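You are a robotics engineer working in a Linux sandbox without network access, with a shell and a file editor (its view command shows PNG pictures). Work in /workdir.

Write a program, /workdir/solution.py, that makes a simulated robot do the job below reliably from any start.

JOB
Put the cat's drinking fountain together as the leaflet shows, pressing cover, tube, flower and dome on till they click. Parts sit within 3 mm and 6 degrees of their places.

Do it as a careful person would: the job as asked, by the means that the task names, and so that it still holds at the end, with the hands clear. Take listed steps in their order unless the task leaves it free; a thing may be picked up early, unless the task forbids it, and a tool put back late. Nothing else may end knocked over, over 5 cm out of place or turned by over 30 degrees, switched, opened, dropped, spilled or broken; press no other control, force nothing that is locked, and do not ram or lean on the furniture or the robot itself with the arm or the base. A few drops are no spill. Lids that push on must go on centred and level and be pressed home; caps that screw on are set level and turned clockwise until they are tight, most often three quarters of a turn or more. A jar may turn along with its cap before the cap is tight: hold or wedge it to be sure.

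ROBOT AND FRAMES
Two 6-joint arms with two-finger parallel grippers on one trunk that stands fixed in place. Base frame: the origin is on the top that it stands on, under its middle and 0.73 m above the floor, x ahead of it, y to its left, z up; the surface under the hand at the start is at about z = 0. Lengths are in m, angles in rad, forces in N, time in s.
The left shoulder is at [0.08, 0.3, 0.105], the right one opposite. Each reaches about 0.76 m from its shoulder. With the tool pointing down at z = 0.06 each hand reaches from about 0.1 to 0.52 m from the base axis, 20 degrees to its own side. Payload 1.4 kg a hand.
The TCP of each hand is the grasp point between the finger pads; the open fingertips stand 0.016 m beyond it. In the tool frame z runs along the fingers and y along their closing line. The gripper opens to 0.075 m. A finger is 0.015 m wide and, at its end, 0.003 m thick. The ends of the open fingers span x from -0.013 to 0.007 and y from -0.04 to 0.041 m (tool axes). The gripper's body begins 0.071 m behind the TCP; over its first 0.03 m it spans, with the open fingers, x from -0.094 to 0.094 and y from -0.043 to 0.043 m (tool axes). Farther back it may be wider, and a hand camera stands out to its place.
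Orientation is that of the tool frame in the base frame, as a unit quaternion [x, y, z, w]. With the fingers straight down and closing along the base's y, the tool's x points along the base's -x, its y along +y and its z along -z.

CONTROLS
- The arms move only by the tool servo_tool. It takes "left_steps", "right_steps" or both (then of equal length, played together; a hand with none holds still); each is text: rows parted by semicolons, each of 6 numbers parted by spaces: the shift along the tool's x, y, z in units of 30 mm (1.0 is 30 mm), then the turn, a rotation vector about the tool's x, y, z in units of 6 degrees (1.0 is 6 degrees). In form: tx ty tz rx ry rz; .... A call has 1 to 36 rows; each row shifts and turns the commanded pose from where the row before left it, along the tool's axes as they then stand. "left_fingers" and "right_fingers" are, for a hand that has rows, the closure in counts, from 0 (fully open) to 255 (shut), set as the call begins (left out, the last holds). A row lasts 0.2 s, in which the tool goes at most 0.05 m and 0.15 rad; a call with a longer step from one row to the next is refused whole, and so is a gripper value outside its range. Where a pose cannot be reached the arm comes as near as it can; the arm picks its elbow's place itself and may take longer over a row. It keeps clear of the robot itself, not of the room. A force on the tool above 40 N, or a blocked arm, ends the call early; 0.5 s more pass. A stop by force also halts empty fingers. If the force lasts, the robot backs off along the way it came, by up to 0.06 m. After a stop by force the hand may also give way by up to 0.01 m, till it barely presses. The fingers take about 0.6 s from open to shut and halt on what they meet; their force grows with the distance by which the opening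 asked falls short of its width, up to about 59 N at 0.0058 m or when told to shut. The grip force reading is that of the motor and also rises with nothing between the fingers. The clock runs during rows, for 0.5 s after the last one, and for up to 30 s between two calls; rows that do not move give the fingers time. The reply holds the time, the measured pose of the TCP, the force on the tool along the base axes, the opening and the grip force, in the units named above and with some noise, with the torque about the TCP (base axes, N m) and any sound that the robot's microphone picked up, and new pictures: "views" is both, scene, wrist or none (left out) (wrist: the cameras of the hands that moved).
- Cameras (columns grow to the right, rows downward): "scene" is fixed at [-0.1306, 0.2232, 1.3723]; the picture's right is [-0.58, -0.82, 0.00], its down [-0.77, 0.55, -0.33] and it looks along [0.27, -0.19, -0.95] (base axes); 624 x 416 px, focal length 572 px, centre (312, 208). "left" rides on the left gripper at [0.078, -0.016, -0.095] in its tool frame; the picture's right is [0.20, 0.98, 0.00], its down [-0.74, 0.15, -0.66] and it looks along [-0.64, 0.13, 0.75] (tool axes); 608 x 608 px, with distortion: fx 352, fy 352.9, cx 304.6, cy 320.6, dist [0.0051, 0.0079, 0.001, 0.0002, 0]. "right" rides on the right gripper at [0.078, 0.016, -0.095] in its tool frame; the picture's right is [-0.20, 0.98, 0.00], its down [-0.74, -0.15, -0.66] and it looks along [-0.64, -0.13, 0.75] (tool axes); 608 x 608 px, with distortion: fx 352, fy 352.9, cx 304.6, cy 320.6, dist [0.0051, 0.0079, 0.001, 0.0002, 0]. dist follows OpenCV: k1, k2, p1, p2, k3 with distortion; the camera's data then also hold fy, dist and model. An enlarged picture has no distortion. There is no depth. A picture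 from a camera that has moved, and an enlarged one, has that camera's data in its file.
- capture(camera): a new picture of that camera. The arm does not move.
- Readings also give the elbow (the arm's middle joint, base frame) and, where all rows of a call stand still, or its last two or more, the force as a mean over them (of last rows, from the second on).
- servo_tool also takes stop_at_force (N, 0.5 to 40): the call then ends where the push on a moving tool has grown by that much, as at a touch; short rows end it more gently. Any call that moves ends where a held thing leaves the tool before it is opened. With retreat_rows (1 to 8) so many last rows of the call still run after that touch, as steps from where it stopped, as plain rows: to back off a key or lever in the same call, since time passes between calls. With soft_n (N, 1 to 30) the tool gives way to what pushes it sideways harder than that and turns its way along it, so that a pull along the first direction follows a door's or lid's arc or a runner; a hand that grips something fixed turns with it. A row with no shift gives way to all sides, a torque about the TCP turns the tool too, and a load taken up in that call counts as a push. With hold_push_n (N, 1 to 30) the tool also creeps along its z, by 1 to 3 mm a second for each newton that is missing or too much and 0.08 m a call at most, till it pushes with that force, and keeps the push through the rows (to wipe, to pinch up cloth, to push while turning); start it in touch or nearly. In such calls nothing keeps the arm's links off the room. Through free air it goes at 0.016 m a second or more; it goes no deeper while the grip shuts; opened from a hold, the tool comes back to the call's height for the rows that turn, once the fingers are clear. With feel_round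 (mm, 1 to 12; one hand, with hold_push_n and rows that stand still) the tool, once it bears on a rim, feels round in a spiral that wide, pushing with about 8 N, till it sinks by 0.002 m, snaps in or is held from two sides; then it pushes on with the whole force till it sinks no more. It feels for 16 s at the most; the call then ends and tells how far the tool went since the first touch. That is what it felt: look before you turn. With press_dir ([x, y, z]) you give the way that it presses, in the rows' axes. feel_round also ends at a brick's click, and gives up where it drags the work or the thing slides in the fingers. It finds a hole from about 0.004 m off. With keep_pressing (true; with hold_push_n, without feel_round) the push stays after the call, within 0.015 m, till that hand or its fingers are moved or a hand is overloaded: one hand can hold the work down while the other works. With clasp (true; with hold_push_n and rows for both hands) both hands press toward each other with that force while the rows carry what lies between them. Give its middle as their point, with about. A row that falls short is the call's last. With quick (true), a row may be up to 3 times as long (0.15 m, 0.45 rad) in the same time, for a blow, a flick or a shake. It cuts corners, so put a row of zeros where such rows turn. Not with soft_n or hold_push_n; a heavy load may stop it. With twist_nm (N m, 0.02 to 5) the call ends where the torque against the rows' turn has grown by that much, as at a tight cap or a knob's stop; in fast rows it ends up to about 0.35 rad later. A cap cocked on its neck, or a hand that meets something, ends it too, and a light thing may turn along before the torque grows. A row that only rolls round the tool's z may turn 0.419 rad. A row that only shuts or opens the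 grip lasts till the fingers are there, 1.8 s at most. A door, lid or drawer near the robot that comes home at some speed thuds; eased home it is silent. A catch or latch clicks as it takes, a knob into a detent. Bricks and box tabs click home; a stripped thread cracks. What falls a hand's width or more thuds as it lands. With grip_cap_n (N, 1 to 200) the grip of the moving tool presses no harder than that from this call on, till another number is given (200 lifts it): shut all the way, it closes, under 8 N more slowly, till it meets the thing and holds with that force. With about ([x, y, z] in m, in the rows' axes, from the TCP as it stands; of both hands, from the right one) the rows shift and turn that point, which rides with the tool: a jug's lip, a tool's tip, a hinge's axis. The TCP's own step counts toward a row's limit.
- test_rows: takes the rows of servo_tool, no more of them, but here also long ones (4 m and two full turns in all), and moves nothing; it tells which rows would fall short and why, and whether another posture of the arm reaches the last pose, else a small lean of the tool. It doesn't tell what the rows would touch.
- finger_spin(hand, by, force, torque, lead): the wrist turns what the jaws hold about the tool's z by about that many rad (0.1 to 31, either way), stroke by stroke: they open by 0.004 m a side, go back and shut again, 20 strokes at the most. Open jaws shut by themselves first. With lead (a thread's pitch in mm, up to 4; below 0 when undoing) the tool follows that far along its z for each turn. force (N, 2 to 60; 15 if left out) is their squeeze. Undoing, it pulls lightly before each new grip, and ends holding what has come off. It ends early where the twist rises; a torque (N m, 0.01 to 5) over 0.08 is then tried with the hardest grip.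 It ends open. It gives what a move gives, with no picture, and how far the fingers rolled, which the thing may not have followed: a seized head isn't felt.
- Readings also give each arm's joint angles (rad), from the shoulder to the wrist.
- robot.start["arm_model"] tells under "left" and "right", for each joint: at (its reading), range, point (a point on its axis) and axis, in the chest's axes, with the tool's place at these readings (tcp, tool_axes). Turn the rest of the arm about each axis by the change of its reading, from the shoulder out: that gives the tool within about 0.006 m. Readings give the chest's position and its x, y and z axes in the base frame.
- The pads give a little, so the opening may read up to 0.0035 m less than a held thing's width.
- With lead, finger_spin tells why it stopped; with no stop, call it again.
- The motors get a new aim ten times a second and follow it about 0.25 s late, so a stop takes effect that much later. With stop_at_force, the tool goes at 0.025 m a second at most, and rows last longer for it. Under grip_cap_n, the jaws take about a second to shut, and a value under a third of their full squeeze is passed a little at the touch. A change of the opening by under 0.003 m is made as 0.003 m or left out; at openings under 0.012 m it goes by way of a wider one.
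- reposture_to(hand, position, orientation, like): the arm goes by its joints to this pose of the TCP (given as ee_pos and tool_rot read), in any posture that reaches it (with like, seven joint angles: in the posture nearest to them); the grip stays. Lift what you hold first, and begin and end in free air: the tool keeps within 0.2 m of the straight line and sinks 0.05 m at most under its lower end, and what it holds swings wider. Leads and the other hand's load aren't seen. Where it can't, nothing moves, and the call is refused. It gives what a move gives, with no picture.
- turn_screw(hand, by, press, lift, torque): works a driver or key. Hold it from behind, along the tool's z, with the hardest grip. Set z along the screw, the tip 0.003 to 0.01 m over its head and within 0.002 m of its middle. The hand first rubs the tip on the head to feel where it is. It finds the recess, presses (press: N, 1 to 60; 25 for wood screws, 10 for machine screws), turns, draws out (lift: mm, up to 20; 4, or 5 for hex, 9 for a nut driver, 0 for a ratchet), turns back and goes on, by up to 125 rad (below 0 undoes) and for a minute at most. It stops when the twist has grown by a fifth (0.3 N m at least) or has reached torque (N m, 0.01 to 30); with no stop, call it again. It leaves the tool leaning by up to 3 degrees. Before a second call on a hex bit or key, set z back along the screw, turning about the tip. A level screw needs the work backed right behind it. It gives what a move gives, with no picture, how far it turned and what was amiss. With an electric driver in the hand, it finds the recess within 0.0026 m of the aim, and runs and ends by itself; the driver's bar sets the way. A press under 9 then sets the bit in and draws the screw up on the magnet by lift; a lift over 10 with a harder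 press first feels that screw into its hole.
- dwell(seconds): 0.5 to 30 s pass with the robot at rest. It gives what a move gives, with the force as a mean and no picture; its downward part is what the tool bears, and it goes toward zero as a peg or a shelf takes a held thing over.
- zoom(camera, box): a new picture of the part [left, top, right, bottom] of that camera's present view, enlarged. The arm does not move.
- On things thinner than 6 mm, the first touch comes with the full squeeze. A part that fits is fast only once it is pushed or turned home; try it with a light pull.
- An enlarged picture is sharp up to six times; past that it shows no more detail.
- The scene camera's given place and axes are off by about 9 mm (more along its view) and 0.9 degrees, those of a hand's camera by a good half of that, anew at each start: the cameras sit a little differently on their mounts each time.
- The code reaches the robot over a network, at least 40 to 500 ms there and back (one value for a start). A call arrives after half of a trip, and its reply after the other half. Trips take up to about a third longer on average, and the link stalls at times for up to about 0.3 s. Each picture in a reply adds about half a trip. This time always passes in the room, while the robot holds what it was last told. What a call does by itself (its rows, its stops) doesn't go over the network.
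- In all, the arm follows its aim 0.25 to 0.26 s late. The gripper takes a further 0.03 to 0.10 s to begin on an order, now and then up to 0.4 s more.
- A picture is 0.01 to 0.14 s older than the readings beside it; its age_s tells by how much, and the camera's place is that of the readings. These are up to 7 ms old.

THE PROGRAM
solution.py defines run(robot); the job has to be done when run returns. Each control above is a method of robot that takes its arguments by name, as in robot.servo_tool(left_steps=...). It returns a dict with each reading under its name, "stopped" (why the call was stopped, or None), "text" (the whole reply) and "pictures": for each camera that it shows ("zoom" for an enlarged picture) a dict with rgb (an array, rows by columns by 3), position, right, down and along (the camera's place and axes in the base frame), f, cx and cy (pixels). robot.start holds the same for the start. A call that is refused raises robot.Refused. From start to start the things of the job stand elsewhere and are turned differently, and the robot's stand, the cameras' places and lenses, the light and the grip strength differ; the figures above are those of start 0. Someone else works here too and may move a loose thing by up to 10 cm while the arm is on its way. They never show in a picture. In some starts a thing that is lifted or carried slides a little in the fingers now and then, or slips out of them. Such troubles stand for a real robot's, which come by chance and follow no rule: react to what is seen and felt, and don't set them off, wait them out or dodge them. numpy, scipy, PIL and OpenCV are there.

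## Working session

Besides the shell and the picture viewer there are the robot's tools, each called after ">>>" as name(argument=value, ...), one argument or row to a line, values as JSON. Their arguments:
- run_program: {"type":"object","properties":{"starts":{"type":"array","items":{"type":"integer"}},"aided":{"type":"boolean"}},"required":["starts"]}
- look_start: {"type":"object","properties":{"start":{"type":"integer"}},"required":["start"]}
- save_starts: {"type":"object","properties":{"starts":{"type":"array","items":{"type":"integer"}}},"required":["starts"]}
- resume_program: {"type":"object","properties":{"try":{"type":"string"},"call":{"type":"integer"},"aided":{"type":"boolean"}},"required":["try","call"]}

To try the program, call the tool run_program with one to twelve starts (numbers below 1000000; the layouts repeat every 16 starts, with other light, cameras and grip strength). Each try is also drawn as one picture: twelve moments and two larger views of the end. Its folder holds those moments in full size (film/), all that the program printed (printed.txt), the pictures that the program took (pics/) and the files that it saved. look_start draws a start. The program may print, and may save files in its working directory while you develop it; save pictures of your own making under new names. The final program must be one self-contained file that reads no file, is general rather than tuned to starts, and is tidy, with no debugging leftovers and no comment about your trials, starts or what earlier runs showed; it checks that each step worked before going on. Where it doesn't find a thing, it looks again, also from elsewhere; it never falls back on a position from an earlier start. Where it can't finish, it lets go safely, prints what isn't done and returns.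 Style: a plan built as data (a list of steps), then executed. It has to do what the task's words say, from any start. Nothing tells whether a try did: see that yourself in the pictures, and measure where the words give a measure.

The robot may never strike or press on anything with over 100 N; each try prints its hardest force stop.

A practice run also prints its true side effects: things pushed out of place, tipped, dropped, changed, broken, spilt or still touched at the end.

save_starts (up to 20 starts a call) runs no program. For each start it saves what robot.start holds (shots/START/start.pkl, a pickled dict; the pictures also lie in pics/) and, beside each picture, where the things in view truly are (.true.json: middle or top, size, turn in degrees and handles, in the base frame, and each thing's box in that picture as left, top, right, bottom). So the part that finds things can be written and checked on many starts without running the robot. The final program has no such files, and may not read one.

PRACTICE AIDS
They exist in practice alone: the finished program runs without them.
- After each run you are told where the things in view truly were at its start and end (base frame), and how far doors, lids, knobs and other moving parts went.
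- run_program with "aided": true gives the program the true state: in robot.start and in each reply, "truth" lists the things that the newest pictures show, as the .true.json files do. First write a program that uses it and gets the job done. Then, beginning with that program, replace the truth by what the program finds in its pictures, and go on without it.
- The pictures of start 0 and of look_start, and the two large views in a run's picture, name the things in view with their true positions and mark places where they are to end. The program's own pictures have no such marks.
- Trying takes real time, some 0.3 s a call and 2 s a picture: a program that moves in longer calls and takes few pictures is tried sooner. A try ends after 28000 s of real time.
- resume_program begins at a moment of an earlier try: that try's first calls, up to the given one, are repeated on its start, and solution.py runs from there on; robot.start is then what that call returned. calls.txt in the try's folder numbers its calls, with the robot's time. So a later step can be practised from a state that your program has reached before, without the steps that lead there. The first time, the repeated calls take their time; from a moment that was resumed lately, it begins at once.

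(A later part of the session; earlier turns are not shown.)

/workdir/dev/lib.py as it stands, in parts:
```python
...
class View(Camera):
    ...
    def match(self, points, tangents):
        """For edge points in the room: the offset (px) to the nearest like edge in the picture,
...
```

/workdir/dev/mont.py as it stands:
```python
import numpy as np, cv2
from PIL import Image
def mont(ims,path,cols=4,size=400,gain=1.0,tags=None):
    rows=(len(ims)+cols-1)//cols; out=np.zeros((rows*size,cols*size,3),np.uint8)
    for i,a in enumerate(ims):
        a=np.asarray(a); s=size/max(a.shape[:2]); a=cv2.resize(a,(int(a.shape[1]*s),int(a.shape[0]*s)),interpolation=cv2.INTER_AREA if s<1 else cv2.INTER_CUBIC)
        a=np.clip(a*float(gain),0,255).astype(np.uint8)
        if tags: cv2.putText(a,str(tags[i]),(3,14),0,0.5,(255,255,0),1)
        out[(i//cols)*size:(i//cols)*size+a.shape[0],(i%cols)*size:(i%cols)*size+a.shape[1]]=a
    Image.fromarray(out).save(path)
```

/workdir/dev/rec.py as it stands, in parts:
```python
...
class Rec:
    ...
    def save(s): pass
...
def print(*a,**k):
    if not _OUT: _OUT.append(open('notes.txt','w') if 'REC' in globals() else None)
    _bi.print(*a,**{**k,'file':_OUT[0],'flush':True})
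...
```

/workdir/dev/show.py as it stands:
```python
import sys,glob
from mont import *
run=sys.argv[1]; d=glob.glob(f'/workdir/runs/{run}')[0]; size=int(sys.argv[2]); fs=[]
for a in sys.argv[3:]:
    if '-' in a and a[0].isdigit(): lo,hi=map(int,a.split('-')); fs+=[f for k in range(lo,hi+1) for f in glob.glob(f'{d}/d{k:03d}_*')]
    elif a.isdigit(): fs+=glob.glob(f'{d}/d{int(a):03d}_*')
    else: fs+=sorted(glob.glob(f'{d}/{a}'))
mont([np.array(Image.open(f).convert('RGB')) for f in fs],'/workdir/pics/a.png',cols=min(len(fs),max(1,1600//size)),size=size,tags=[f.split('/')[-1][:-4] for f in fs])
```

```bash
cd /workdir; sed -n '75,200p' src/40_find.py; python - <<'E'
import re,collections
C=collections.defaultdict(list)
for l in open('all.txt'):
    m=re.match(r'\s+([a-z ]+) \[.*\] \[.*\] (\S+) (\d+) ',l)
    if m: C[m[1]].append(int(m[3]))
for k,v in C.items(): print(k,v)
E
cd dev; python show.py 038_start104 400 70 73 74 75 && cp ../pics/a.png ../pics/b.png; python show.py 038_start108 400 '*_dome.jpg'; python - <<'E'
from PIL import Image
a=Image.open('/workdir/pics/b.png');b=Image.open('/workdir/pics/a.png')
c=Image.new('RGB',(1600,a.height+400));c.paste(a,(0,0));c.paste(b,(0,a.height));c.save('/workdir/pics/a.png')
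E
```

```text
        places = np.round((np.vstack(clouds)[:, :2] - self.LOW) / self.CELL).astype(int)
        cells[tuple(np.clip(places, 0, np.array(cells.shape) - 1).T)] = 1
        cells[:25], cells[:, :30], cells[:, -12:] = 1, 1, 1
        cells[-(20 if large else 65):] = 1
        return cv2.morphologyEx(cells, cv2.MORPH_CLOSE, np.ones((5, 5)))


@dataclass
class Looks:
    tint: tuple             # the mix of logarithmic red, green and blue in which it stands out
    leans: tuple = (0,)     # the angles from upright at which it can rest, the likeliest first


BRIGHT, DARK = (0, 0, 1), (0, -1, 0)
LOOKS = {
    "board": Looks((-1, 0, 1)),
    "basin": Looks((-2.5, 5, -2.5)),
    "plate": Looks(BRIGHT),
    "dish": Looks(BRIGHT),
    "filter": Looks((0, -1.5, 0)),
    "foam ring": Looks((-0.6, -0.6, 1.2), (0, 90)),
    "pump": Looks(DARK, (0, 90, 180)),
    "dome": Looks((0, 1, -1), (0, 180)),
    "flower": Looks((), (0, 180)),
    "tube": Looks(BRIGHT, (90, 0)),
    "cover": Looks((), (0, 90, 180)),
    "impeller": Looks((), (0, 180, 80)),
}


@lru_cache(None)
def footprints(kind):
    """For each way that a thing can lie: its lean, its pose, and masks of its inside and of
    its surroundings."""
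    shape, leans, poses, masks = SHAPES[kind], [], [], []
    for lean in LOOKS[kind].leans:
        fold = shape.fold if lean in (0, 180) else 1
        spins = np.arange(0, 360 / fold, 15) if fold and kind not in ("board", "dish") else [0]
        for spin in spins:
            pose = frame(rotation=turn(spin * DEG * Z) @ turn(lean * DEG * Y) @ turn(30 * DEG * Z * (0 < lean < 180)))
            skin = carry(pose, shape.skin)
            pose[:3, 3] = -(skin.min(0) + skin.max(0)) / 2 * [1, 1, 0] - skin.min(0) * Z
            cells = np.round(carry(pose, shape.skin)[:, :2] / TopView.CELL).astype(int)
            half = np.abs(cells).max(0) + 8
            mask = np.zeros(2 * half + 1, np.uint8)
            mask[tuple((cells + half).T)] = 1
            mask = cv2.morphologyEx(mask, cv2.MORPH_CLOSE, np.ones((3, 3)))
            apart = cv2.distanceTransform(1 - mask, cv2.DIST_L2, 3)
            inner, outer = cv2.erode(mask, np.ones((2, 2))), (apart > 1.5) & (apart < 6)
            leans.append(lean)
            poses.append(pose)
            masks.append([(part / part.sum()).astype(np.float32) for part in (inner, outer)])
    return np.array(leans), poses, masks


def best_views(views, shape, pose, count, others=()):
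    """The views that show most of a thing, and from close by."""
    points = carry(pose, shape.corners[::3])
    merits = [np.mean(~view.hidden(points, others)) ** 3 * view.f / np.linalg.norm(view.eye - pose[:3, 3])
              for view in views]
    return [views[k] for k in np.argsort(merits)[::-1][:count] if merits[k] > 0.25 * max(merits) > 0]


def spin_doubt(shape):
    return 0.0 if shape.fold == 0 else 8 * DEG


def fix_spin(view, shape, pose, others=()):
    """The pose turned about its own axis so that its edges suit the picture best."""
    if shape.fold < 2:
        return pose
    poses = [pose @ frame(rotation=turn(spin * DEG * Z)) for spin in np.arange(0, 360 / shape.fold, 4)]
    edges = [view.visible_edges(shape, option, others) for option in poses]
    return poses[int(np.argmax([np.sum(np.exp(-edge_terms(view, *seen, option)[1] ** 2 / 8))
                                if len(seen[0]) else 0 for seen, option in zip(edges, poses)]))]


def calibrate(arms, sightings):
    """Fits the errors of both arms to what they saw of things that stand level.

    sightings: for each thing its shape, the height that it stands at, and (view, fit) pairs."""
    spreads = np.r_[np.array([0.5, 0.8, 1.4, 3.5, 1.7, 2, 0.3, 1.1]) * DEG,
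                    [1.2 * MM] * 3, [1.2 * MM] * 3, [0.2 * DEG] * 3]
    views = list({view for _, _, pairs in sightings for view, _ in pairs})
    starts = [frame([*pairs[0][1].pose[:2, 3], level], swing(pairs[0][1].pose[:3, 2], Z)
                    @ pairs[0][1].pose[:3, :3]) for _, level, pairs in sightings]
    terms = []
    for index, (shape, _, pairs) in enumerate(sightings):
        for view, fit in pairs:
            doubt = fit.doubt + doubt_of(0.7 * MM, 0.2 * DEG, 0.2 * DEG if shape.fold else 10)
            terms.append((index, view, inverse(view.pose) @ fit.pose,
                          root(np.linalg.inv(doubt))))

    def unpack(values):
        errors = dict(zip(arms, values[:34].reshape(2, -1) * spreads))
        return ({arm: arm.told.bent(errors[arm]) for arm in arms},
                {arm: nudged(arm.finger_mount, errors[arm][11:]) for arm in arms})

    def misfit(values):
        linkages, mounts = unpack(values)
        cameras = {view: view.arm.corrected(view.posture, view.reading, linkages[view.arm])
                   @ mounts[view.arm] @ view.mount for view in views}
        steps = values[34:].reshape(-1, 4) * [30 * MM, 30 * MM, 0.7 * MM, 10 * DEG]
        poses = [nudged(start, np.r_[step[:3], 0, 0, step[3]]) for start, step in zip(starts, steps)]
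        return np.concatenate([values] + [weight @ between(cameras[view] @ seen, poses[index])
                                          for index, view, seen, weight in terms])

    result = least_squares(misfit, np.zeros(34 + 4 * len(sightings)), loss="soft_l1", f_scale=2,
                           max_nfev=12)
    for arm, linkage, mount in zip(arms, *(part.values() for part in unpack(result.x))):
        arm.true, arm.mount_error = linkage, mount
cordless pump [22, 0, 0, 0, 0, 0, 20, 0, 0, 0, 0, 0, 0, 0, 0, 21]
impeller [0, 0, 0, 0, 0, 0, 0, 180, 0, 0, 0, 0, 180, 0, 0, 0]
foam ring [13, 0, 0, 0, 0, 0, 0, 0, 0, 0, 0, 0, 0, 10, 0]
filter dish [0, 0, 0, 0, 0, 0, 0, 0, 0, 0, 0, 0, 7, 0, 0, 0]
carbon filter [0, 0, 0, 0, 0, 0, 0, 0, 0, 0, 0, 0, 0, 0, 0, 0, 0, 12, 0, 0, 0, 0, 0, 0, 0, 0, 0, 0, 0, 0, 0, 0]
drinking plate [0, 0, 0, 0, 0, 0, 0, 0, 0, 0, 0, 0, 0, 0, 0, 0]
impeller cover [0, 23, 0, 24, 0, 0, 0, 27, 0, 0, 0, 0, 0, 0, 0]
riser tube [90, 90, 90, 90, 90, 90, 90, 90, 90, 90, 90, 78, 90, 90, 90, 90]
flower spout [0, 0, 0, 0, 0, 0, 23, 0, 0, 0, 0, 0, 0, 0]
flower dome [0, 0, 0, 0, 0, 0, 0, 0, 0, 0, 20, 0, 0, 0, 0, 0]
fountain leaflet [0, 0, 0, 0, 0, 0, 0, 0, 0, 0, 0, 0, 0, 0, 0, 0]
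fountain basin [0, 0, 0, 0, 0, 0, 0, 0, 0, 0, 0, 0, 0, 0, 0, 0]
drying board [0, 0, 0, 0, 0, 0, 0, 0, 0, 0, 0, 0, 0, 0, 0, 0]
badge stand leaflet [0, 0]
hub leaflet [0]
```

View /workdir/pics/a.png

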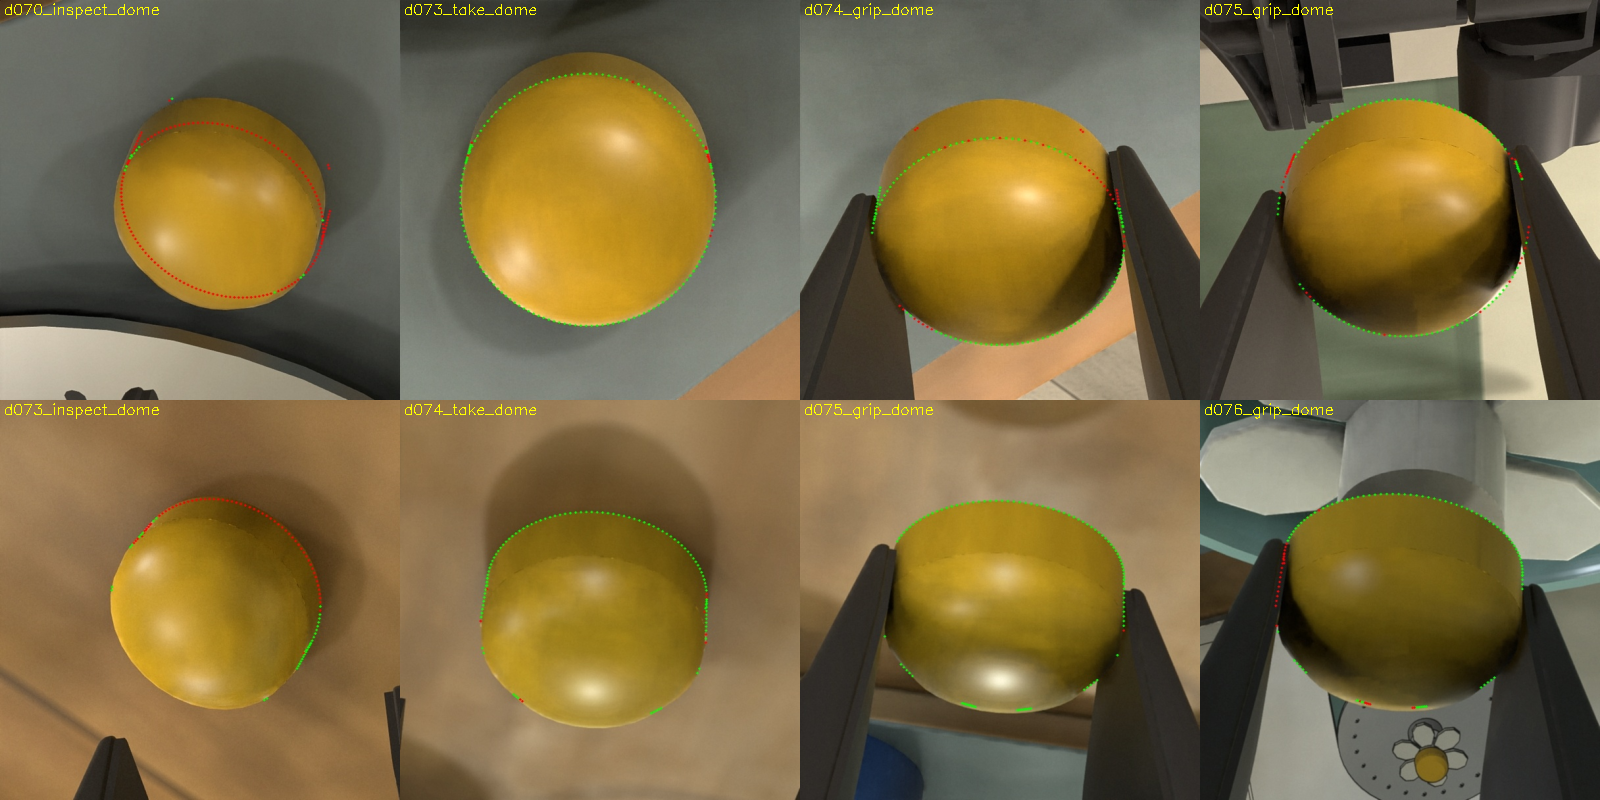

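```bash
cd /workdir && wc -l src/*.py && cat src/00_head.py src/10_shape.py src/15_parts.py
```

```text
    83 src/00_head.py
   161 src/10_shape.py
    48 src/15_parts.py
   142 src/20_view.py
   115 src/25_fit.py
   453 src/30_arm.py
   185 src/40_find.py
   165 src/45_room.py
   149 src/50_space.py
   188 src/55_scout.py
   238 src/60_handle.py
   397 src/70_build.py
  2324 total
"""Puts the cat's drinking fountain together, part by part, as its leaflet shows.

The parts are found and measured in the hand cameras' pictures by fitting edge models
to them. Each part is picked up, measured again in the fingers, lined up over its seat,
set or pressed down and then checked. Lengths are in metres unless marked as mm.
"""
import re
from contextlib import suppress
from dataclasses import dataclass
from functools import cached_property, lru_cache, partial
from itertools import islice

import cv2
import numpy as np
from scipy.ndimage import median_filter
from scipy.optimize import least_squares
from scipy.sparse.csgraph import dijkstra
from scipy.spatial import ConvexHull, cKDTree
from scipy.spatial.transform import Rotation

MM = 0.001
DEG = np.pi / 180
X, Y, Z = np.eye(3)


# ---------------------------------------------------------------- poses

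def turn(vector):
    return cv2.Rodrigues(np.asarray(vector, float))[0]


def turn_vector(rotation):
    return Rotation.from_matrix(rotation).as_rotvec()


def frame(position=(0, 0, 0), rotation=np.eye(3)):
    pose = np.eye(4)
    pose[:3, :3], pose[:3, 3] = rotation, position
    return pose


def inverse(pose):
    return frame(-pose[:3, :3].T @ pose[:3, 3], pose[:3, :3].T)


def carry(pose, points):
    return np.asarray(points) @ pose[:3, :3].T + pose[:3, 3]


def unit(vector):
    return vector / (np.linalg.norm(vector, axis=-1, keepdims=True) + 1e-12)


def angle(a, b):
    return np.arctan2(np.linalg.norm(np.cross(a, b)), np.dot(a, b))


def swing(a, b):
    """The shortest rotation that takes direction a to direction b."""
    return turn(unit(np.cross(a, b)) * angle(a, b))


def nudged(pose, step):
    """The pose shifted by step[:3] and turned in place by step[3:], in the outer axes."""
    return frame(pose[:3, 3] + step[:3], turn(step[3:]) @ pose[:3, :3])


def shifted(pose, shift):
    return frame(pose[:3, 3] + shift, pose[:3, :3])


def between(a, b):
    """The step that nudges pose a to pose b."""
    return np.r_[b[:3, 3] - a[:3, 3], turn_vector(b[:3, :3] @ a[:3, :3].T)]


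def blend(a, b, share):
    return nudged(a, between(a, b) * share)


def polar(radius, angles):
    return np.stack([radius * np.cos(angles), radius * np.sin(angles)], -1)


# ---------------------------------------------------------------- shapes of things

def along(line, spacing):
    """Evenly spaced points of a chain of straight pieces, each followed by its tangent."""
    pieces = np.diff(line, axis=0)
    ends = np.r_[0, np.cumsum(np.linalg.norm(pieces, axis=1))]
    count = max(2, int(ends[-1] / spacing))
    at = (np.arange(count) + 0.5) / count * ends[-1]
    piece = np.searchsorted(ends, at) - 1
    tangents = unit(pieces)[piece]
    return np.c_[line[piece] + tangents * (at - ends[piece])[:, None], tangents]


def around(radius, z, spacing):
    """Evenly spaced points of a level circle, each followed by its tangent."""
    a = np.linspace(0, 2 * np.pi, max(24, int(2 * np.pi * radius / spacing)), endpoint=False)
    return np.c_[polar(radius, a), 0 * a + z, polar(1, a + np.pi / 2), 0 * a]


class Raster:
    """A filled polygon (mm), a little shrunk, for quick inside tests."""
    CELL = 0.2

    def __init__(self, polygon):
        self.low = polygon.min(0) - 1
        size = ((polygon.max(0) + 1 - self.low) / self.CELL).astype(int) + 1
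        cells = np.zeros(size[::-1], np.uint8)
        cv2.fillPoly(cells, [np.round((polygon - self.low) / self.CELL).astype(np.int32)], 1)
        self.cells = cv2.erode(cells, np.ones((5, 5), np.uint8)).astype(bool)

    def holds(self, a, b):
        column = np.clip((a - self.low[0]) / self.CELL + 0.5, 0, self.cells.shape[1] - 1)
        row = np.clip((b - self.low[1]) / self.CELL + 0.5, 0, self.cells.shape[0] - 1)
        return self.cells[row.astype(int), column.astype(int)]


class Shape:
    """A rigid thing, given in mm, with its origin under its middle and z up.

    profile: closed outline (radius, z) of the turned body; faint: the indices of its corners
    that show no edge; slabs: upright prisms (polygon, bottom, top); marks: further lines;
    fold: how often the shape repeats in a full turn (0: it is round).
    """

    def __init__(self, profile=(), faint=(), slabs=(), marks=(), fold=0, either_end=False):
        self.fold = fold
        self.profile = np.array(profile, float).reshape(-1, 2)
        self.rings = [p for i, p in enumerate(self.profile) if p[0] > 0 and i not in faint]
        self.body = None
        if len(self.profile):
            self.body = Raster(np.where(self.profile == 0, [-1, 0], self.profile))
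        self.slabs = [(Raster(np.array(p, float)), low, top) for p, low, top in slabs]
        self.lines = [np.array(mark, float) for mark in marks]
        for polygon, low, top in slabs:
            loop = np.vstack([polygon, polygon[:1]])
            self.lines += [np.c_[loop, np.full(len(loop), z)] for z in (low, top)]
            sides = unit(np.diff(loop, axis=0))
            sharp = np.sum(sides * np.roll(sides, 1, 0), 1) < 0.5
            self.lines += [np.array([[*p, low], [*p, top]]) for p in loop[:-1][sharp]]
        corners = [around(r, z, 100)[:, :3] for r, z in self.profile] + self.lines
        self.corners = np.vstack(corners) * MM
        self.radius = np.linalg.norm(self.corners[:, :2], axis=1).max()
        self.height = self.corners[:, 2].max()
        self.flips = [np.eye(4)] + [frame(self.height * Z, turn(np.pi * X))] * either_end
        self.spacing = np.clip(self.radius / MM / 22, 0.7, 6)
        self.fixed_edges = np.vstack([along(line, self.spacing) for line in self.lines]
                                     + [around(r, z, self.spacing) for r, z in self.rings])
        self.skin = self._skin(min(3.0, 2 * self.spacing)) * MM

    def _skin(self, spacing):
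        """Points all over its surface."""
        points = [self.fixed_edges[:, :3]]
        if self.body:
            outline = along(np.vstack([self.profile, self.profile[:1]]), spacing)
            points += [around(r, z, spacing)[:, :3] for r, z in outline[:, :2]]
        for raster, low, top in self.slabs:
            cells = np.argwhere(raster.cells[::15, ::15])[:, ::-1] * 15 * raster.CELL + raster.low
            points += [np.c_[cells, np.full(len(cells), z)] for z in (low, top)]
        return np.vstack(points)

    def edges(self, eye):
        """Points and tangents of all edges and of the outlines as seen from eye."""
        eye = eye / MM
        edges = [self.fixed_edges]
        for (r0, z0), (r1, z1) in zip(self.profile, np.roll(self.profile, -1, 0)):
            if z1 - z0 < 1.4 or r0 == 0:
                continue
            cosine = (r0 + (r1 - r0) / (z1 - z0) * (eye[2] - z0)) / (np.hypot(*eye[:2]) + 1e-9)
            if abs(cosine) < 1:
                for a in np.arctan2(eye[1], eye[0]) + np.arccos(cosine) * np.array([-1, 1]):
                    side = np.array([[*polar(r0, a), z0], [*polar(r1, a), z1]])
                    edges.append(along(side, self.spacing))
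        edges = np.vstack(edges)
        return edges[:, :3] * MM, edges[:, 3:]

    def holds(self, points):
        x, y, z = np.moveaxis(points / MM, -1, 0)
        inside = self.body.holds(np.hypot(x, y), z) if self.body else np.zeros(x.shape, bool)
        for raster, low, top in self.slabs:
            level = (z > low + 0.2) & (z < top - 0.2)
            inside[level] |= raster.holds(x[level], y[level])
        return inside

    def hides(self, points, eye):
        """Which of the points lie behind this shape as seen from eye (all in its own frame)."""
        rays = eye - points
        with np.errstate(divide="ignore", invalid="ignore"):
            a = (self.corners.min(0) - points) / rays
            b = (self.corners.max(0) - points) / rays
        first = np.clip(np.nanmax(np.minimum(a, b), 1), 0, 1)
        last = np.clip(np.nanmin(np.maximum(a, b), 1), 0, 1)
        near = last > first
        shares = first[near, None] + (last - first)[near, None] * np.linspace(0, 1, 64)
        hidden = np.zeros(len(points), bool)
        hidden[near] = self.holds(points[near, None] + shares[..., None] * rays[near, None]).any(1)
        return hidden


class Block:
    """A convex body, given by its corners in mm."""

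    def __init__(self, corners):
        self.hull = ConvexHull(np.array(corners) * MM)
        self.faces = np.unique(self.hull.equations.round(6), axis=0)

    def distance(self, points):
        return (points @ self.faces[:, :3].T + self.faces[:, 3]).max(-1)

    def skin(self, spacing):
        """Points all over its surface."""
        points = []
        for corners in self.hull.points[self.hull.simplices]:
            n = int(np.ptp(corners, axis=0).max() / spacing) + 1
            shares = np.array([(i, j, n - i - j) for i in range(n + 1) for j in range(n + 1 - i)])
            points.append(shares @ corners / n)
        points = np.vstack([self.hull.points, *points])
        return points[np.unique(np.round(points / spacing), axis=0, return_index=True)[1]]

    def hides(self, points, eye):
        outside = points @ self.faces[:, :3].T + self.faces[:, 3]
        change = (eye - points) @ self.faces[:, :3].T
        shares = -outside / np.where(np.abs(change) < 1e-12, 1e-12, change)
        first = np.where(change < 0, shares, 0).max(1, initial=0)
        return first < np.where(change >= 0, shares, 1).min(1, initial=1)


def box(xs, ys, zs):
    return Block([(x, y, z) for x in xs for y in ys for z in zs])


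def post(radius, bottom, top):
    ring = np.c_[polar(radius, np.arange(12) * 30 * DEG), np.zeros(12)]
    return Block(np.vstack([ring + bottom, ring + top]))


def surround(shape, pose, margin):
    """Points that mark out a thing with some room round it."""
    sides = margin * np.vstack([np.eye(3), -np.eye(3)])
    return (carry(pose, shape.corners)[:, None] + sides).reshape(-1, 3)


def spun(polygon, count, first=0.0):
    """Copies of a flat polygon, turned evenly about the origin."""
    return [np.array(polygon) @ turn(Z * (first + 2 * np.pi * k / count))[:2, :2].T
            for k in range(count)]


def bar(start, end, width):
    return [(start, -width / 2), (end, -width / 2), (end, width / 2), (start, width / 2)]


def arc(radius, least_x, count):
    return polar(radius, np.linspace(-1, 1, count) * np.arccos(least_x / radius))


PETAL = [(11, -4.9), (22, -10.45), (31, -9.4), (37, -4), (37, 4), (31, 9.4), (22, 10.45), (11, 4.9)]
FILTER_OFFSET = 37.0        # from the fountain's axis to the middle of a filter
HALF_RING = np.vstack([arc(70.5, 3.7, 25), arc(21.8, 3.7, 13)[::-1]]) - [FILTER_OFFSET, 0]

BOARD_TOP = 9 * MM

SHAPES = {
    "board": Shape(slabs=[(bar(-165, 165, 740), 0, 9)], fold=2),
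    "holder": Shape([(5.3, 0), (13, 0), (13, 8), (6.3, 8), (5.3, 7)], faint=(0, 4)),
    "peg": Shape([(0, 0), (4.3, 0), (4.3, 12.5), (3.5, 14), (0, 14)], faint=(2,)),
    "basin": Shape([(0, 0), (89, 0), (90, 2), (90, 76), (85.8, 76), (85, 61.7), (78.7, 61.7),
                    (78, 13), (74.5, 9), (26.2, 8.5), (26.2, 14.5), (22.2, 14.5), (22.2, 8.5), (0, 8.5)],
                   faint=(2, 7, 8)),
    "pump": Shape([(0, 0), (21, 1.4), (21, 26), (12.5, 26), (12.5, 29), (10.2, 29), (10.2, 26),
                   (7.1, 26), (5.55, 24.5), (5.55, 11), (0, 11)], faint=(7, 9)),
    "impeller": Shape([(0, 0), (4.3, 0), (5.15, 0.6), (5.15, 14.1), (9, 14.1), (9, 15.65),
                       (3, 15.65), (3, 24.25), (0, 24.25)], faint=(3, 6),
                      slabs=[(vane, 15.65, 23.6) for vane in spun(bar(3, 8.95, 1.25), 6)], fold=6),
    "cover": Shape([(0, 0), (16.5, 0), (16.5, 13), (15.5, 14), (5, 14), (5, 22.5), (4, 24),
                    (2.9, 24), (0, 24)], faint=(5,)),
    "foam ring": Shape([(23, 0), (29, 0), (29, 19), (21.6, 19), (21.6, 1.4)], faint=(0,)),
    "tube": Shape([(5.5, 0), (8, 0), (8, 58), (5.5, 58)], either_end=True),
    "dish": Shape([(9.4, 0), (74, 0), (74, 12), (83.5, 12), (83.5, 14), (73, 14), (72, 3.5),
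                   (19, 3.5), (19, 25), (9.4, 25)],
                  slabs=[(wall, 3.5, 12) for wall in spun(bar(19, 72, 3), 2, 90 * DEG)], fold=2),
    "filter": Shape(slabs=[(HALF_RING, 0, 8.6), (bar(6.1, 9.9, 24), 8.6, 20)], fold=1),
    "plate": Shape([(9.25, 7), (82, 7), (82, 0), (84, 0), (84, 7), (90, 7), (90, 10), (17, 10),
                    (17, 24), (9.25, 24)]),
    "flower": Shape([(8.3, 0), (12, 0), (12, 26), (4.95, 26), (4.95, 8), (8.3, 8)], faint=(4, 5),
                    slabs=[(petal, 8.5, 10.5) for petal in spun(PETAL, 6)], fold=6),
    "dome": Shape([(0, 0), (16, 0), (16, 9), (15.4, 10.8), (12.8, 13.6), (7, 17), (0, 18)],
                  faint=(2, 3, 4, 5)),
}
```

```bash
cd /workdir && cat src/20_view.py src/25_fit.py
```

```text
# ---------------------------------------------------------------- pictures and model fitting

class Camera:
    """A pinhole camera at a pose, with the bodies that stand in its way."""

    def __init__(self, picture):
        self.f = float(picture["f"])
        self.centre = np.array([picture["cx"], picture["cy"]]) - 0.5
        self.size = np.array(np.shape(picture["rgb"])[1::-1])
        self.pose, self.blockers = np.eye(4), []

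    @property
    def eye(self):
        return self.pose[:3, 3]

    def project(self, points):
        local = (points - self.eye) @ self.pose[:3, :3]
        return self.centre + self.f * local[..., :2] / np.maximum(local[..., 2:], 0.01)

    def rays(self, pixels):
        flat = (np.asarray(pixels) - self.centre) / self.f
        return np.concatenate([flat, np.ones_like(flat[..., :1])], -1) @ self.pose[:3, :3].T

    def contains(self, pixels, margin=4):
        return np.all((pixels > margin) & (pixels < self.size - 1 - margin), -1)

    def hidden(self, points, others=()):
        hidden = ~self.contains(self.project(points))
        for shape, pose in [*others, *self.blockers]:
            back = inverse(pose)
            hidden[~hidden] = shape.hides(carry(back, points[~hidden]), carry(back, self.eye))
        return hidden

    def visible_edges(self, shape, pose, others=()):
        """The edge points and tangents of a shape, in its own frame, that are in plain view."""
        points, tangents = shape.edges(carry(inverse(pose), self.eye))
        seen = ~self.hidden(carry(pose, points), [(shape, pose), *others])
        return points[seen], tangents[seen]

    def share_seen(self, shape, pose, others):
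        """How much of what a shape turns toward the camera is not hidden by anything else."""
        points = shape.edges(carry(inverse(pose), self.eye))[0]
        points = points[::len(points) // 90 + 1]
        points = carry(pose, points[~shape.hides(points, carry(inverse(pose), self.eye))])
        return np.mean(~self.hidden(points, [other for other in others if other[0] is not shape]))

    def edge_normals(self, points, tangents):
        along = self.project(points + tangents * 1e-4) - self.project(points)
        return unit(along[..., ::-1] * [-1, 1])


class View(Camera):
    """One picture, and the edges that it shows."""
    BINS = 8

    def __init__(self, picture):
        super().__init__(picture)
        self.rgb = np.asarray(picture["rgb"], np.uint8)
        if "dist" in picture:
            lens, ideal = np.eye(3), np.diag([self.f, self.f, 1.0])
            lens[0, 0], lens[1, 1] = self.f, picture.get("fy", self.f)
            lens[:2, 2] = ideal[:2, 2] = self.centre
            maps = cv2.initUndistortRectifyMap(lens, np.asarray(picture["dist"], float), None,
                                               ideal, tuple(map(int, self.size)), cv2.CV_32FC1)
            self.rgb = cv2.remap(self.rgb, *maps, cv2.INTER_CUBIC, borderMode=cv2.BORDER_REPLICATE)
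        self._find_edges(0.8 if "dist" in picture else 1.2)

    def _find_edges(self, blur):
        image = cv2.GaussianBlur(self.rgb.astype(np.float32), (0, 0), blur)
        grey = image.mean(2)
        layers = np.dstack([grey, 0.5 * (image[..., 0] - image[..., 2])])
        gx, gy = (cv2.Scharr(layers, cv2.CV_32F, *d, scale=1 / 32) for d in ((1, 0), (0, 1)))
        xx, yy, xy = (gx * gx).sum(2), (gy * gy).sum(2), (gx * gy).sum(2)
        strength = np.sqrt(xx + yy)
        heading = 0.5 * np.arctan2(2 * xy, xx - yy)
        relative = strength / np.sqrt(cv2.GaussianBlur(grey, (0, 0), 3) + 10)
        level = 100 * relative / (np.percentile(relative[grey < 250], 30) + 0.002)
        level = np.minimum(level, 30000)
        found = cv2.Canny((level * np.cos(heading)).astype(np.int16),
                          (level * np.sin(heading)).astype(np.int16), 330, 600, L2gradient=True)
        found[:3], found[-3:], found[:, :3], found[:, -3:] = 0, 0, 0, 0
        rows, columns = np.nonzero(found)
        self.headings = heading[rows, columns]
        normals = polar(1, self.headings)
        pixels = np.c_[columns, rows].astype(np.float32)
        before, low, middle, high, after = (sample(strength, pixels + k * normals)
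                                            for k in (-2.7 * blur, -1, 0, 1, 2.7 * blur))
        peak = np.clip(0.5 * (high - low) / np.maximum(2 * middle - low - high, 1e-6), -0.7, 0.7)
        crisp = np.minimum(before, after) < 0.42 * middle
        self.edge_points = (pixels + peak[:, None] * normals)[crisp]
        self.headings = self.headings[crisp]
        self.contrasts = relative[rows, columns][crisp]
        faintness = np.maximum(-np.log2(self.contrasts), 0) * blur
        self.edge_tree = cKDTree(np.c_[self.edge_points, polar(3, 2 * self.headings), faintness])

    @cached_property
    def gaps(self):
        """For each direction, every pixel's distance (in quarters) to the next edge that runs so."""
        gaps = np.empty((self.BINS, *self.size[::-1]), np.uint8)
        for k in range(self.BINS):
            alike = np.cos(2 * (self.headings - k * np.pi / self.BINS)) > np.cos(48 * DEG)
            alike &= self.contrasts > 0.25
            empty = np.ones(self.size[::-1], np.uint8)
            columns, rows = np.round(self.edge_points[alike]).astype(int).T
            empty[rows, columns] = 0
            gaps[k] = np.minimum(4 * cv2.distanceTransform(empty, cv2.DIST_L2, 3) + 0.5, 255)
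        return gaps

    @cached_property
    def free(self):
        """For each pixel: 0 where the hand hides the room, rising to 1 well inside the rest."""
        columns, rows = (np.arange(0, size, 8) + 3.5 for size in self.size)
        pixels = np.stack(np.meshgrid(columns, rows), -1).reshape(-1, 2)
        seen = ~self.hidden(self.eye + 0.3 * self.rays(pixels)).reshape(len(rows), len(columns))
        inside = cv2.distanceTransform(seen.astype(np.uint8), cv2.DIST_L2, 3)
        return cv2.resize(np.clip(inside / 4 - 0.3, 0, 1), tuple(map(int, self.size))) ** 3

    def match(self, points, tangents):
        """For edge points in the room: the offset (px) to the nearest like edge in the picture,
        the distance to it, and how the offset changes as the point moves."""
        pixels, normals = self.project(points), self.edge_normals(points, tangents)
        headings = np.arctan2(normals[:, 1], normals[:, 0])
        _, nearest = self.edge_tree.query(np.c_[pixels, polar(3, 2 * headings), 0 * headings])
        apart = self.edge_points[nearest] - pixels
        offsets = np.sum(apart * normals, 1)
        aside = np.abs(apart[:, 0] * normals[:, 1] - apart[:, 1] * normals[:, 0])
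        distance = np.hypot(offsets, np.maximum(aside - 1.5, 0))
        distance = np.hypot(distance, np.maximum(1.8 - 6 * self.contrasts[nearest], 0))
        distance[np.cos(2 * (self.headings[nearest] - headings)) < 0.6] += 50
        depth = (points - self.eye) @ self.pose[:3, 2]
        slope = np.c_[self.f * normals, -np.sum((pixels - self.centre) * normals, 1)]
        return offsets, distance, slope / depth[:, None] @ self.pose[:3, :3].T


def sample(image, pixels):
    """Interpolated values of an image at the given (column, row) places."""
    count = len(pixels)
    padded = np.resize(np.asarray(pixels, np.float32), (count // 1000 + 1, 1000, 2))
    values = cv2.remap(image, padded, None, cv2.INTER_LINEAR, borderMode=cv2.BORDER_REPLICATE)
    return values.reshape(-1, *image.shape[2:])[:count]


@dataclass
class Fit:
    pose: np.ndarray
    support: float          # the share of the expected edges that the pictures show
    count: int              # how many edge points were expected in view
    doubt: np.ndarray       # covariance of the pose


def doubt_of(shift, tilt, spin=0.0, axes=np.eye(3), pivot=(0, 0, 0)):
    """The covariance of a pose: it may shift along the room's axes, and tilt and spin about
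    its own, round a point of its own."""
    spreads = np.r_[np.broadcast_to(shift, 3), np.broadcast_to(tilt, 2), spin] + 2e-5
    effect = np.eye(6)
    effect[:3, 3:], effect[3:, 3:] = np.cross(axes @ pivot, axes.T).T, axes
    return effect @ np.diag(spreads ** 2) @ effect.T


def doubt_along(axes, shifts, turns, lever=(0, 0, 0)):
    """The covariance of a pose that may shift along the given axes, and turn about them round
    a point at the end of the lever."""
    effect = np.kron(np.eye(2), axes)
    effect[:3, 3:] = np.cross(lever, axes.T).T
    return effect @ np.diag(np.r_[shifts, turns] ** 2) @ effect.T


def root(matrix):
    """The symmetric square root of a covariance or of its inverse."""
    values, vectors = np.linalg.eigh(matrix)
    return vectors * np.sqrt(np.maximum(values, 0)) @ vectors.T


def grain(view, pose):
    """How many pixels a model's edge may be off: one, or more where the picture is very fine."""
    return max(1.0, 0.13 * MM * view.f / np.linalg.norm(pose[:3, 3] - view.eye))


def edge_terms(view, points, tangents, pose):
    """Offsets and distances of model edges from the picture's, in grains; their slopes by the
    pose; and how much each point counts, which is less where its edge is seen end on."""
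    placed, tangents = carry(pose, points), tangents @ pose[:3, :3].T
    offsets, distance, slope = (term / grain(view, pose) for term in view.match(placed, tangents))
    counts = 1 - np.sum(tangents * unit(placed - view.eye), 1) ** 2
    return offsets, distance, np.c_[slope, np.cross(placed - pose[:3, 3], slope)], counts


def refine(views, shape, pose, prior, doubt, others=(), reach=5.0):
    """Pulls the model's edges onto the nearest edges of the pictures."""
    belief = np.linalg.inv(doubt)
    for k, width in enumerate(np.r_[np.geomspace(reach, 1.5, 7), 1.5, 1.5]):
        if k % 4 == 0:
            edges = [view.visible_edges(shape, pose, others) for view in views]
            if sum(len(points) for points, _ in edges) < 12:
                return Fit(pose, 0.0, 0, doubt)
        terms = [edge_terms(view, *seen, pose) for view, seen in zip(views, edges) if len(seen[0])]
        offsets, distance, slope, counts = map(np.concatenate, zip(*terms))
        weights = counts * np.maximum(1 - (distance / width) ** 2, 0) ** 2
        weights *= min(1, 60 / (weights.sum() + 1)) / (0.3 * width) ** 2
        knowledge = belief + slope.T @ (slope * weights[:, None])
        pull = slope.T @ (weights * offsets) + belief @ between(pose, prior)
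        pose = nudged(pose, np.linalg.solve(knowledge, pull))
    support = np.sum(counts * np.exp(-0.5 * distance ** 2)) / (counts.sum() + 5)
    return Fit(pose, float(support), counts.sum(), np.linalg.inv(knowledge))


def search(view, shape, prior, doubt, others=(), keep=4, draws=1200):
    """Likely poses within the doubt round the prior, found by a swarm of trial poses."""
    random = np.random.default_rng(0)
    points, tangents = view.visible_edges(shape, prior, others)
    if len(points) < 12:
        return []
    _, _, slope, counts = edge_terms(view, points, tangents, prior)
    chosen = np.argsort(random.exponential(size=len(counts)) / (counts + 1e-6))[:130]
    points, tangents, slope = points[chosen], tangents[chosen], slope[chosen]
    sensitivity, belief = slope.T @ slope / len(points), np.linalg.inv(doubt)
    normals = view.edge_normals(carry(prior, points), tangents @ prior[:3, :3].T)
    bins = np.round(np.arctan2(normals[:, 1], normals[:, 0]) / np.pi * View.BINS).astype(int) % View.BINS
    arms, pixel = points @ prior[:3, :3].T, grain(view, prior)
    steps = random.standard_normal((draws, 6)) @ root(doubt)
    widest = np.clip(np.sqrt(np.trace(sensitivity @ doubt)) / 3, 2.5, 14)
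    for width in np.geomspace(widest, 1.8, 5):
        turns = Rotation.from_rotvec(steps[:, 3:]).as_matrix()
        pixels = view.project(arms @ turns.transpose(0, 2, 1) + (prior[:3, 3] + steps[:, :3])[:, None])
        columns, rows = np.moveaxis(np.clip(pixels + 0.5, 0, view.size - 1).astype(int), -1, 0)
        scores = np.mean(np.exp(-0.5 * (view.gaps[bins, rows, columns] / (4 * width * pixel)) ** 2), 1)
        scores -= 0.004 * np.sum(steps @ belief * steps, 1)
        best = steps[np.argsort(-scores)[:draws // 12]]
        jitter = root(np.linalg.inv(sensitivity / (0.4 * width) ** 2 + 4 * belief))
        steps = np.repeat(best, 12, 0)
        steps = np.vstack([best, steps + random.standard_normal(steps.shape) @ jitter])
    found = []
    for step in best:
        if all((step - other) @ sensitivity @ (step - other) > 2.5 ** 2 for other in found):
            found.append(step)
    return [nudged(prior, step) for step in found[:keep]]


def locate(views, shape, prior, doubt, others=(), keep=4):
    """The best fit of a shape within the doubt round the prior; the first view leads."""
    starts = search(views[0], shape, prior, doubt, others, keep) or [prior]
    fits = [refine(views, shape, start, prior, doubt, others) for start in starts]
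    belief = np.linalg.inv(doubt)

    def merit(fit):
        step = between(prior, fit.pose)
        return fit.support - 0.004 * step @ belief @ step
    return max(fits, key=merit)


def fuse(prior, doubt, fits):
    """The pose that agrees best with several independent fits."""
    weights = [np.linalg.inv(fit.doubt) for fit in fits]
    knowledge = np.linalg.inv(doubt) + sum(weights)
    pull = sum((weight @ between(prior, fit.pose) for weight, fit in zip(weights, fits)), np.zeros(6))
    return nudged(prior, np.linalg.solve(knowledge, pull)), np.linalg.inv(knowledge)
```

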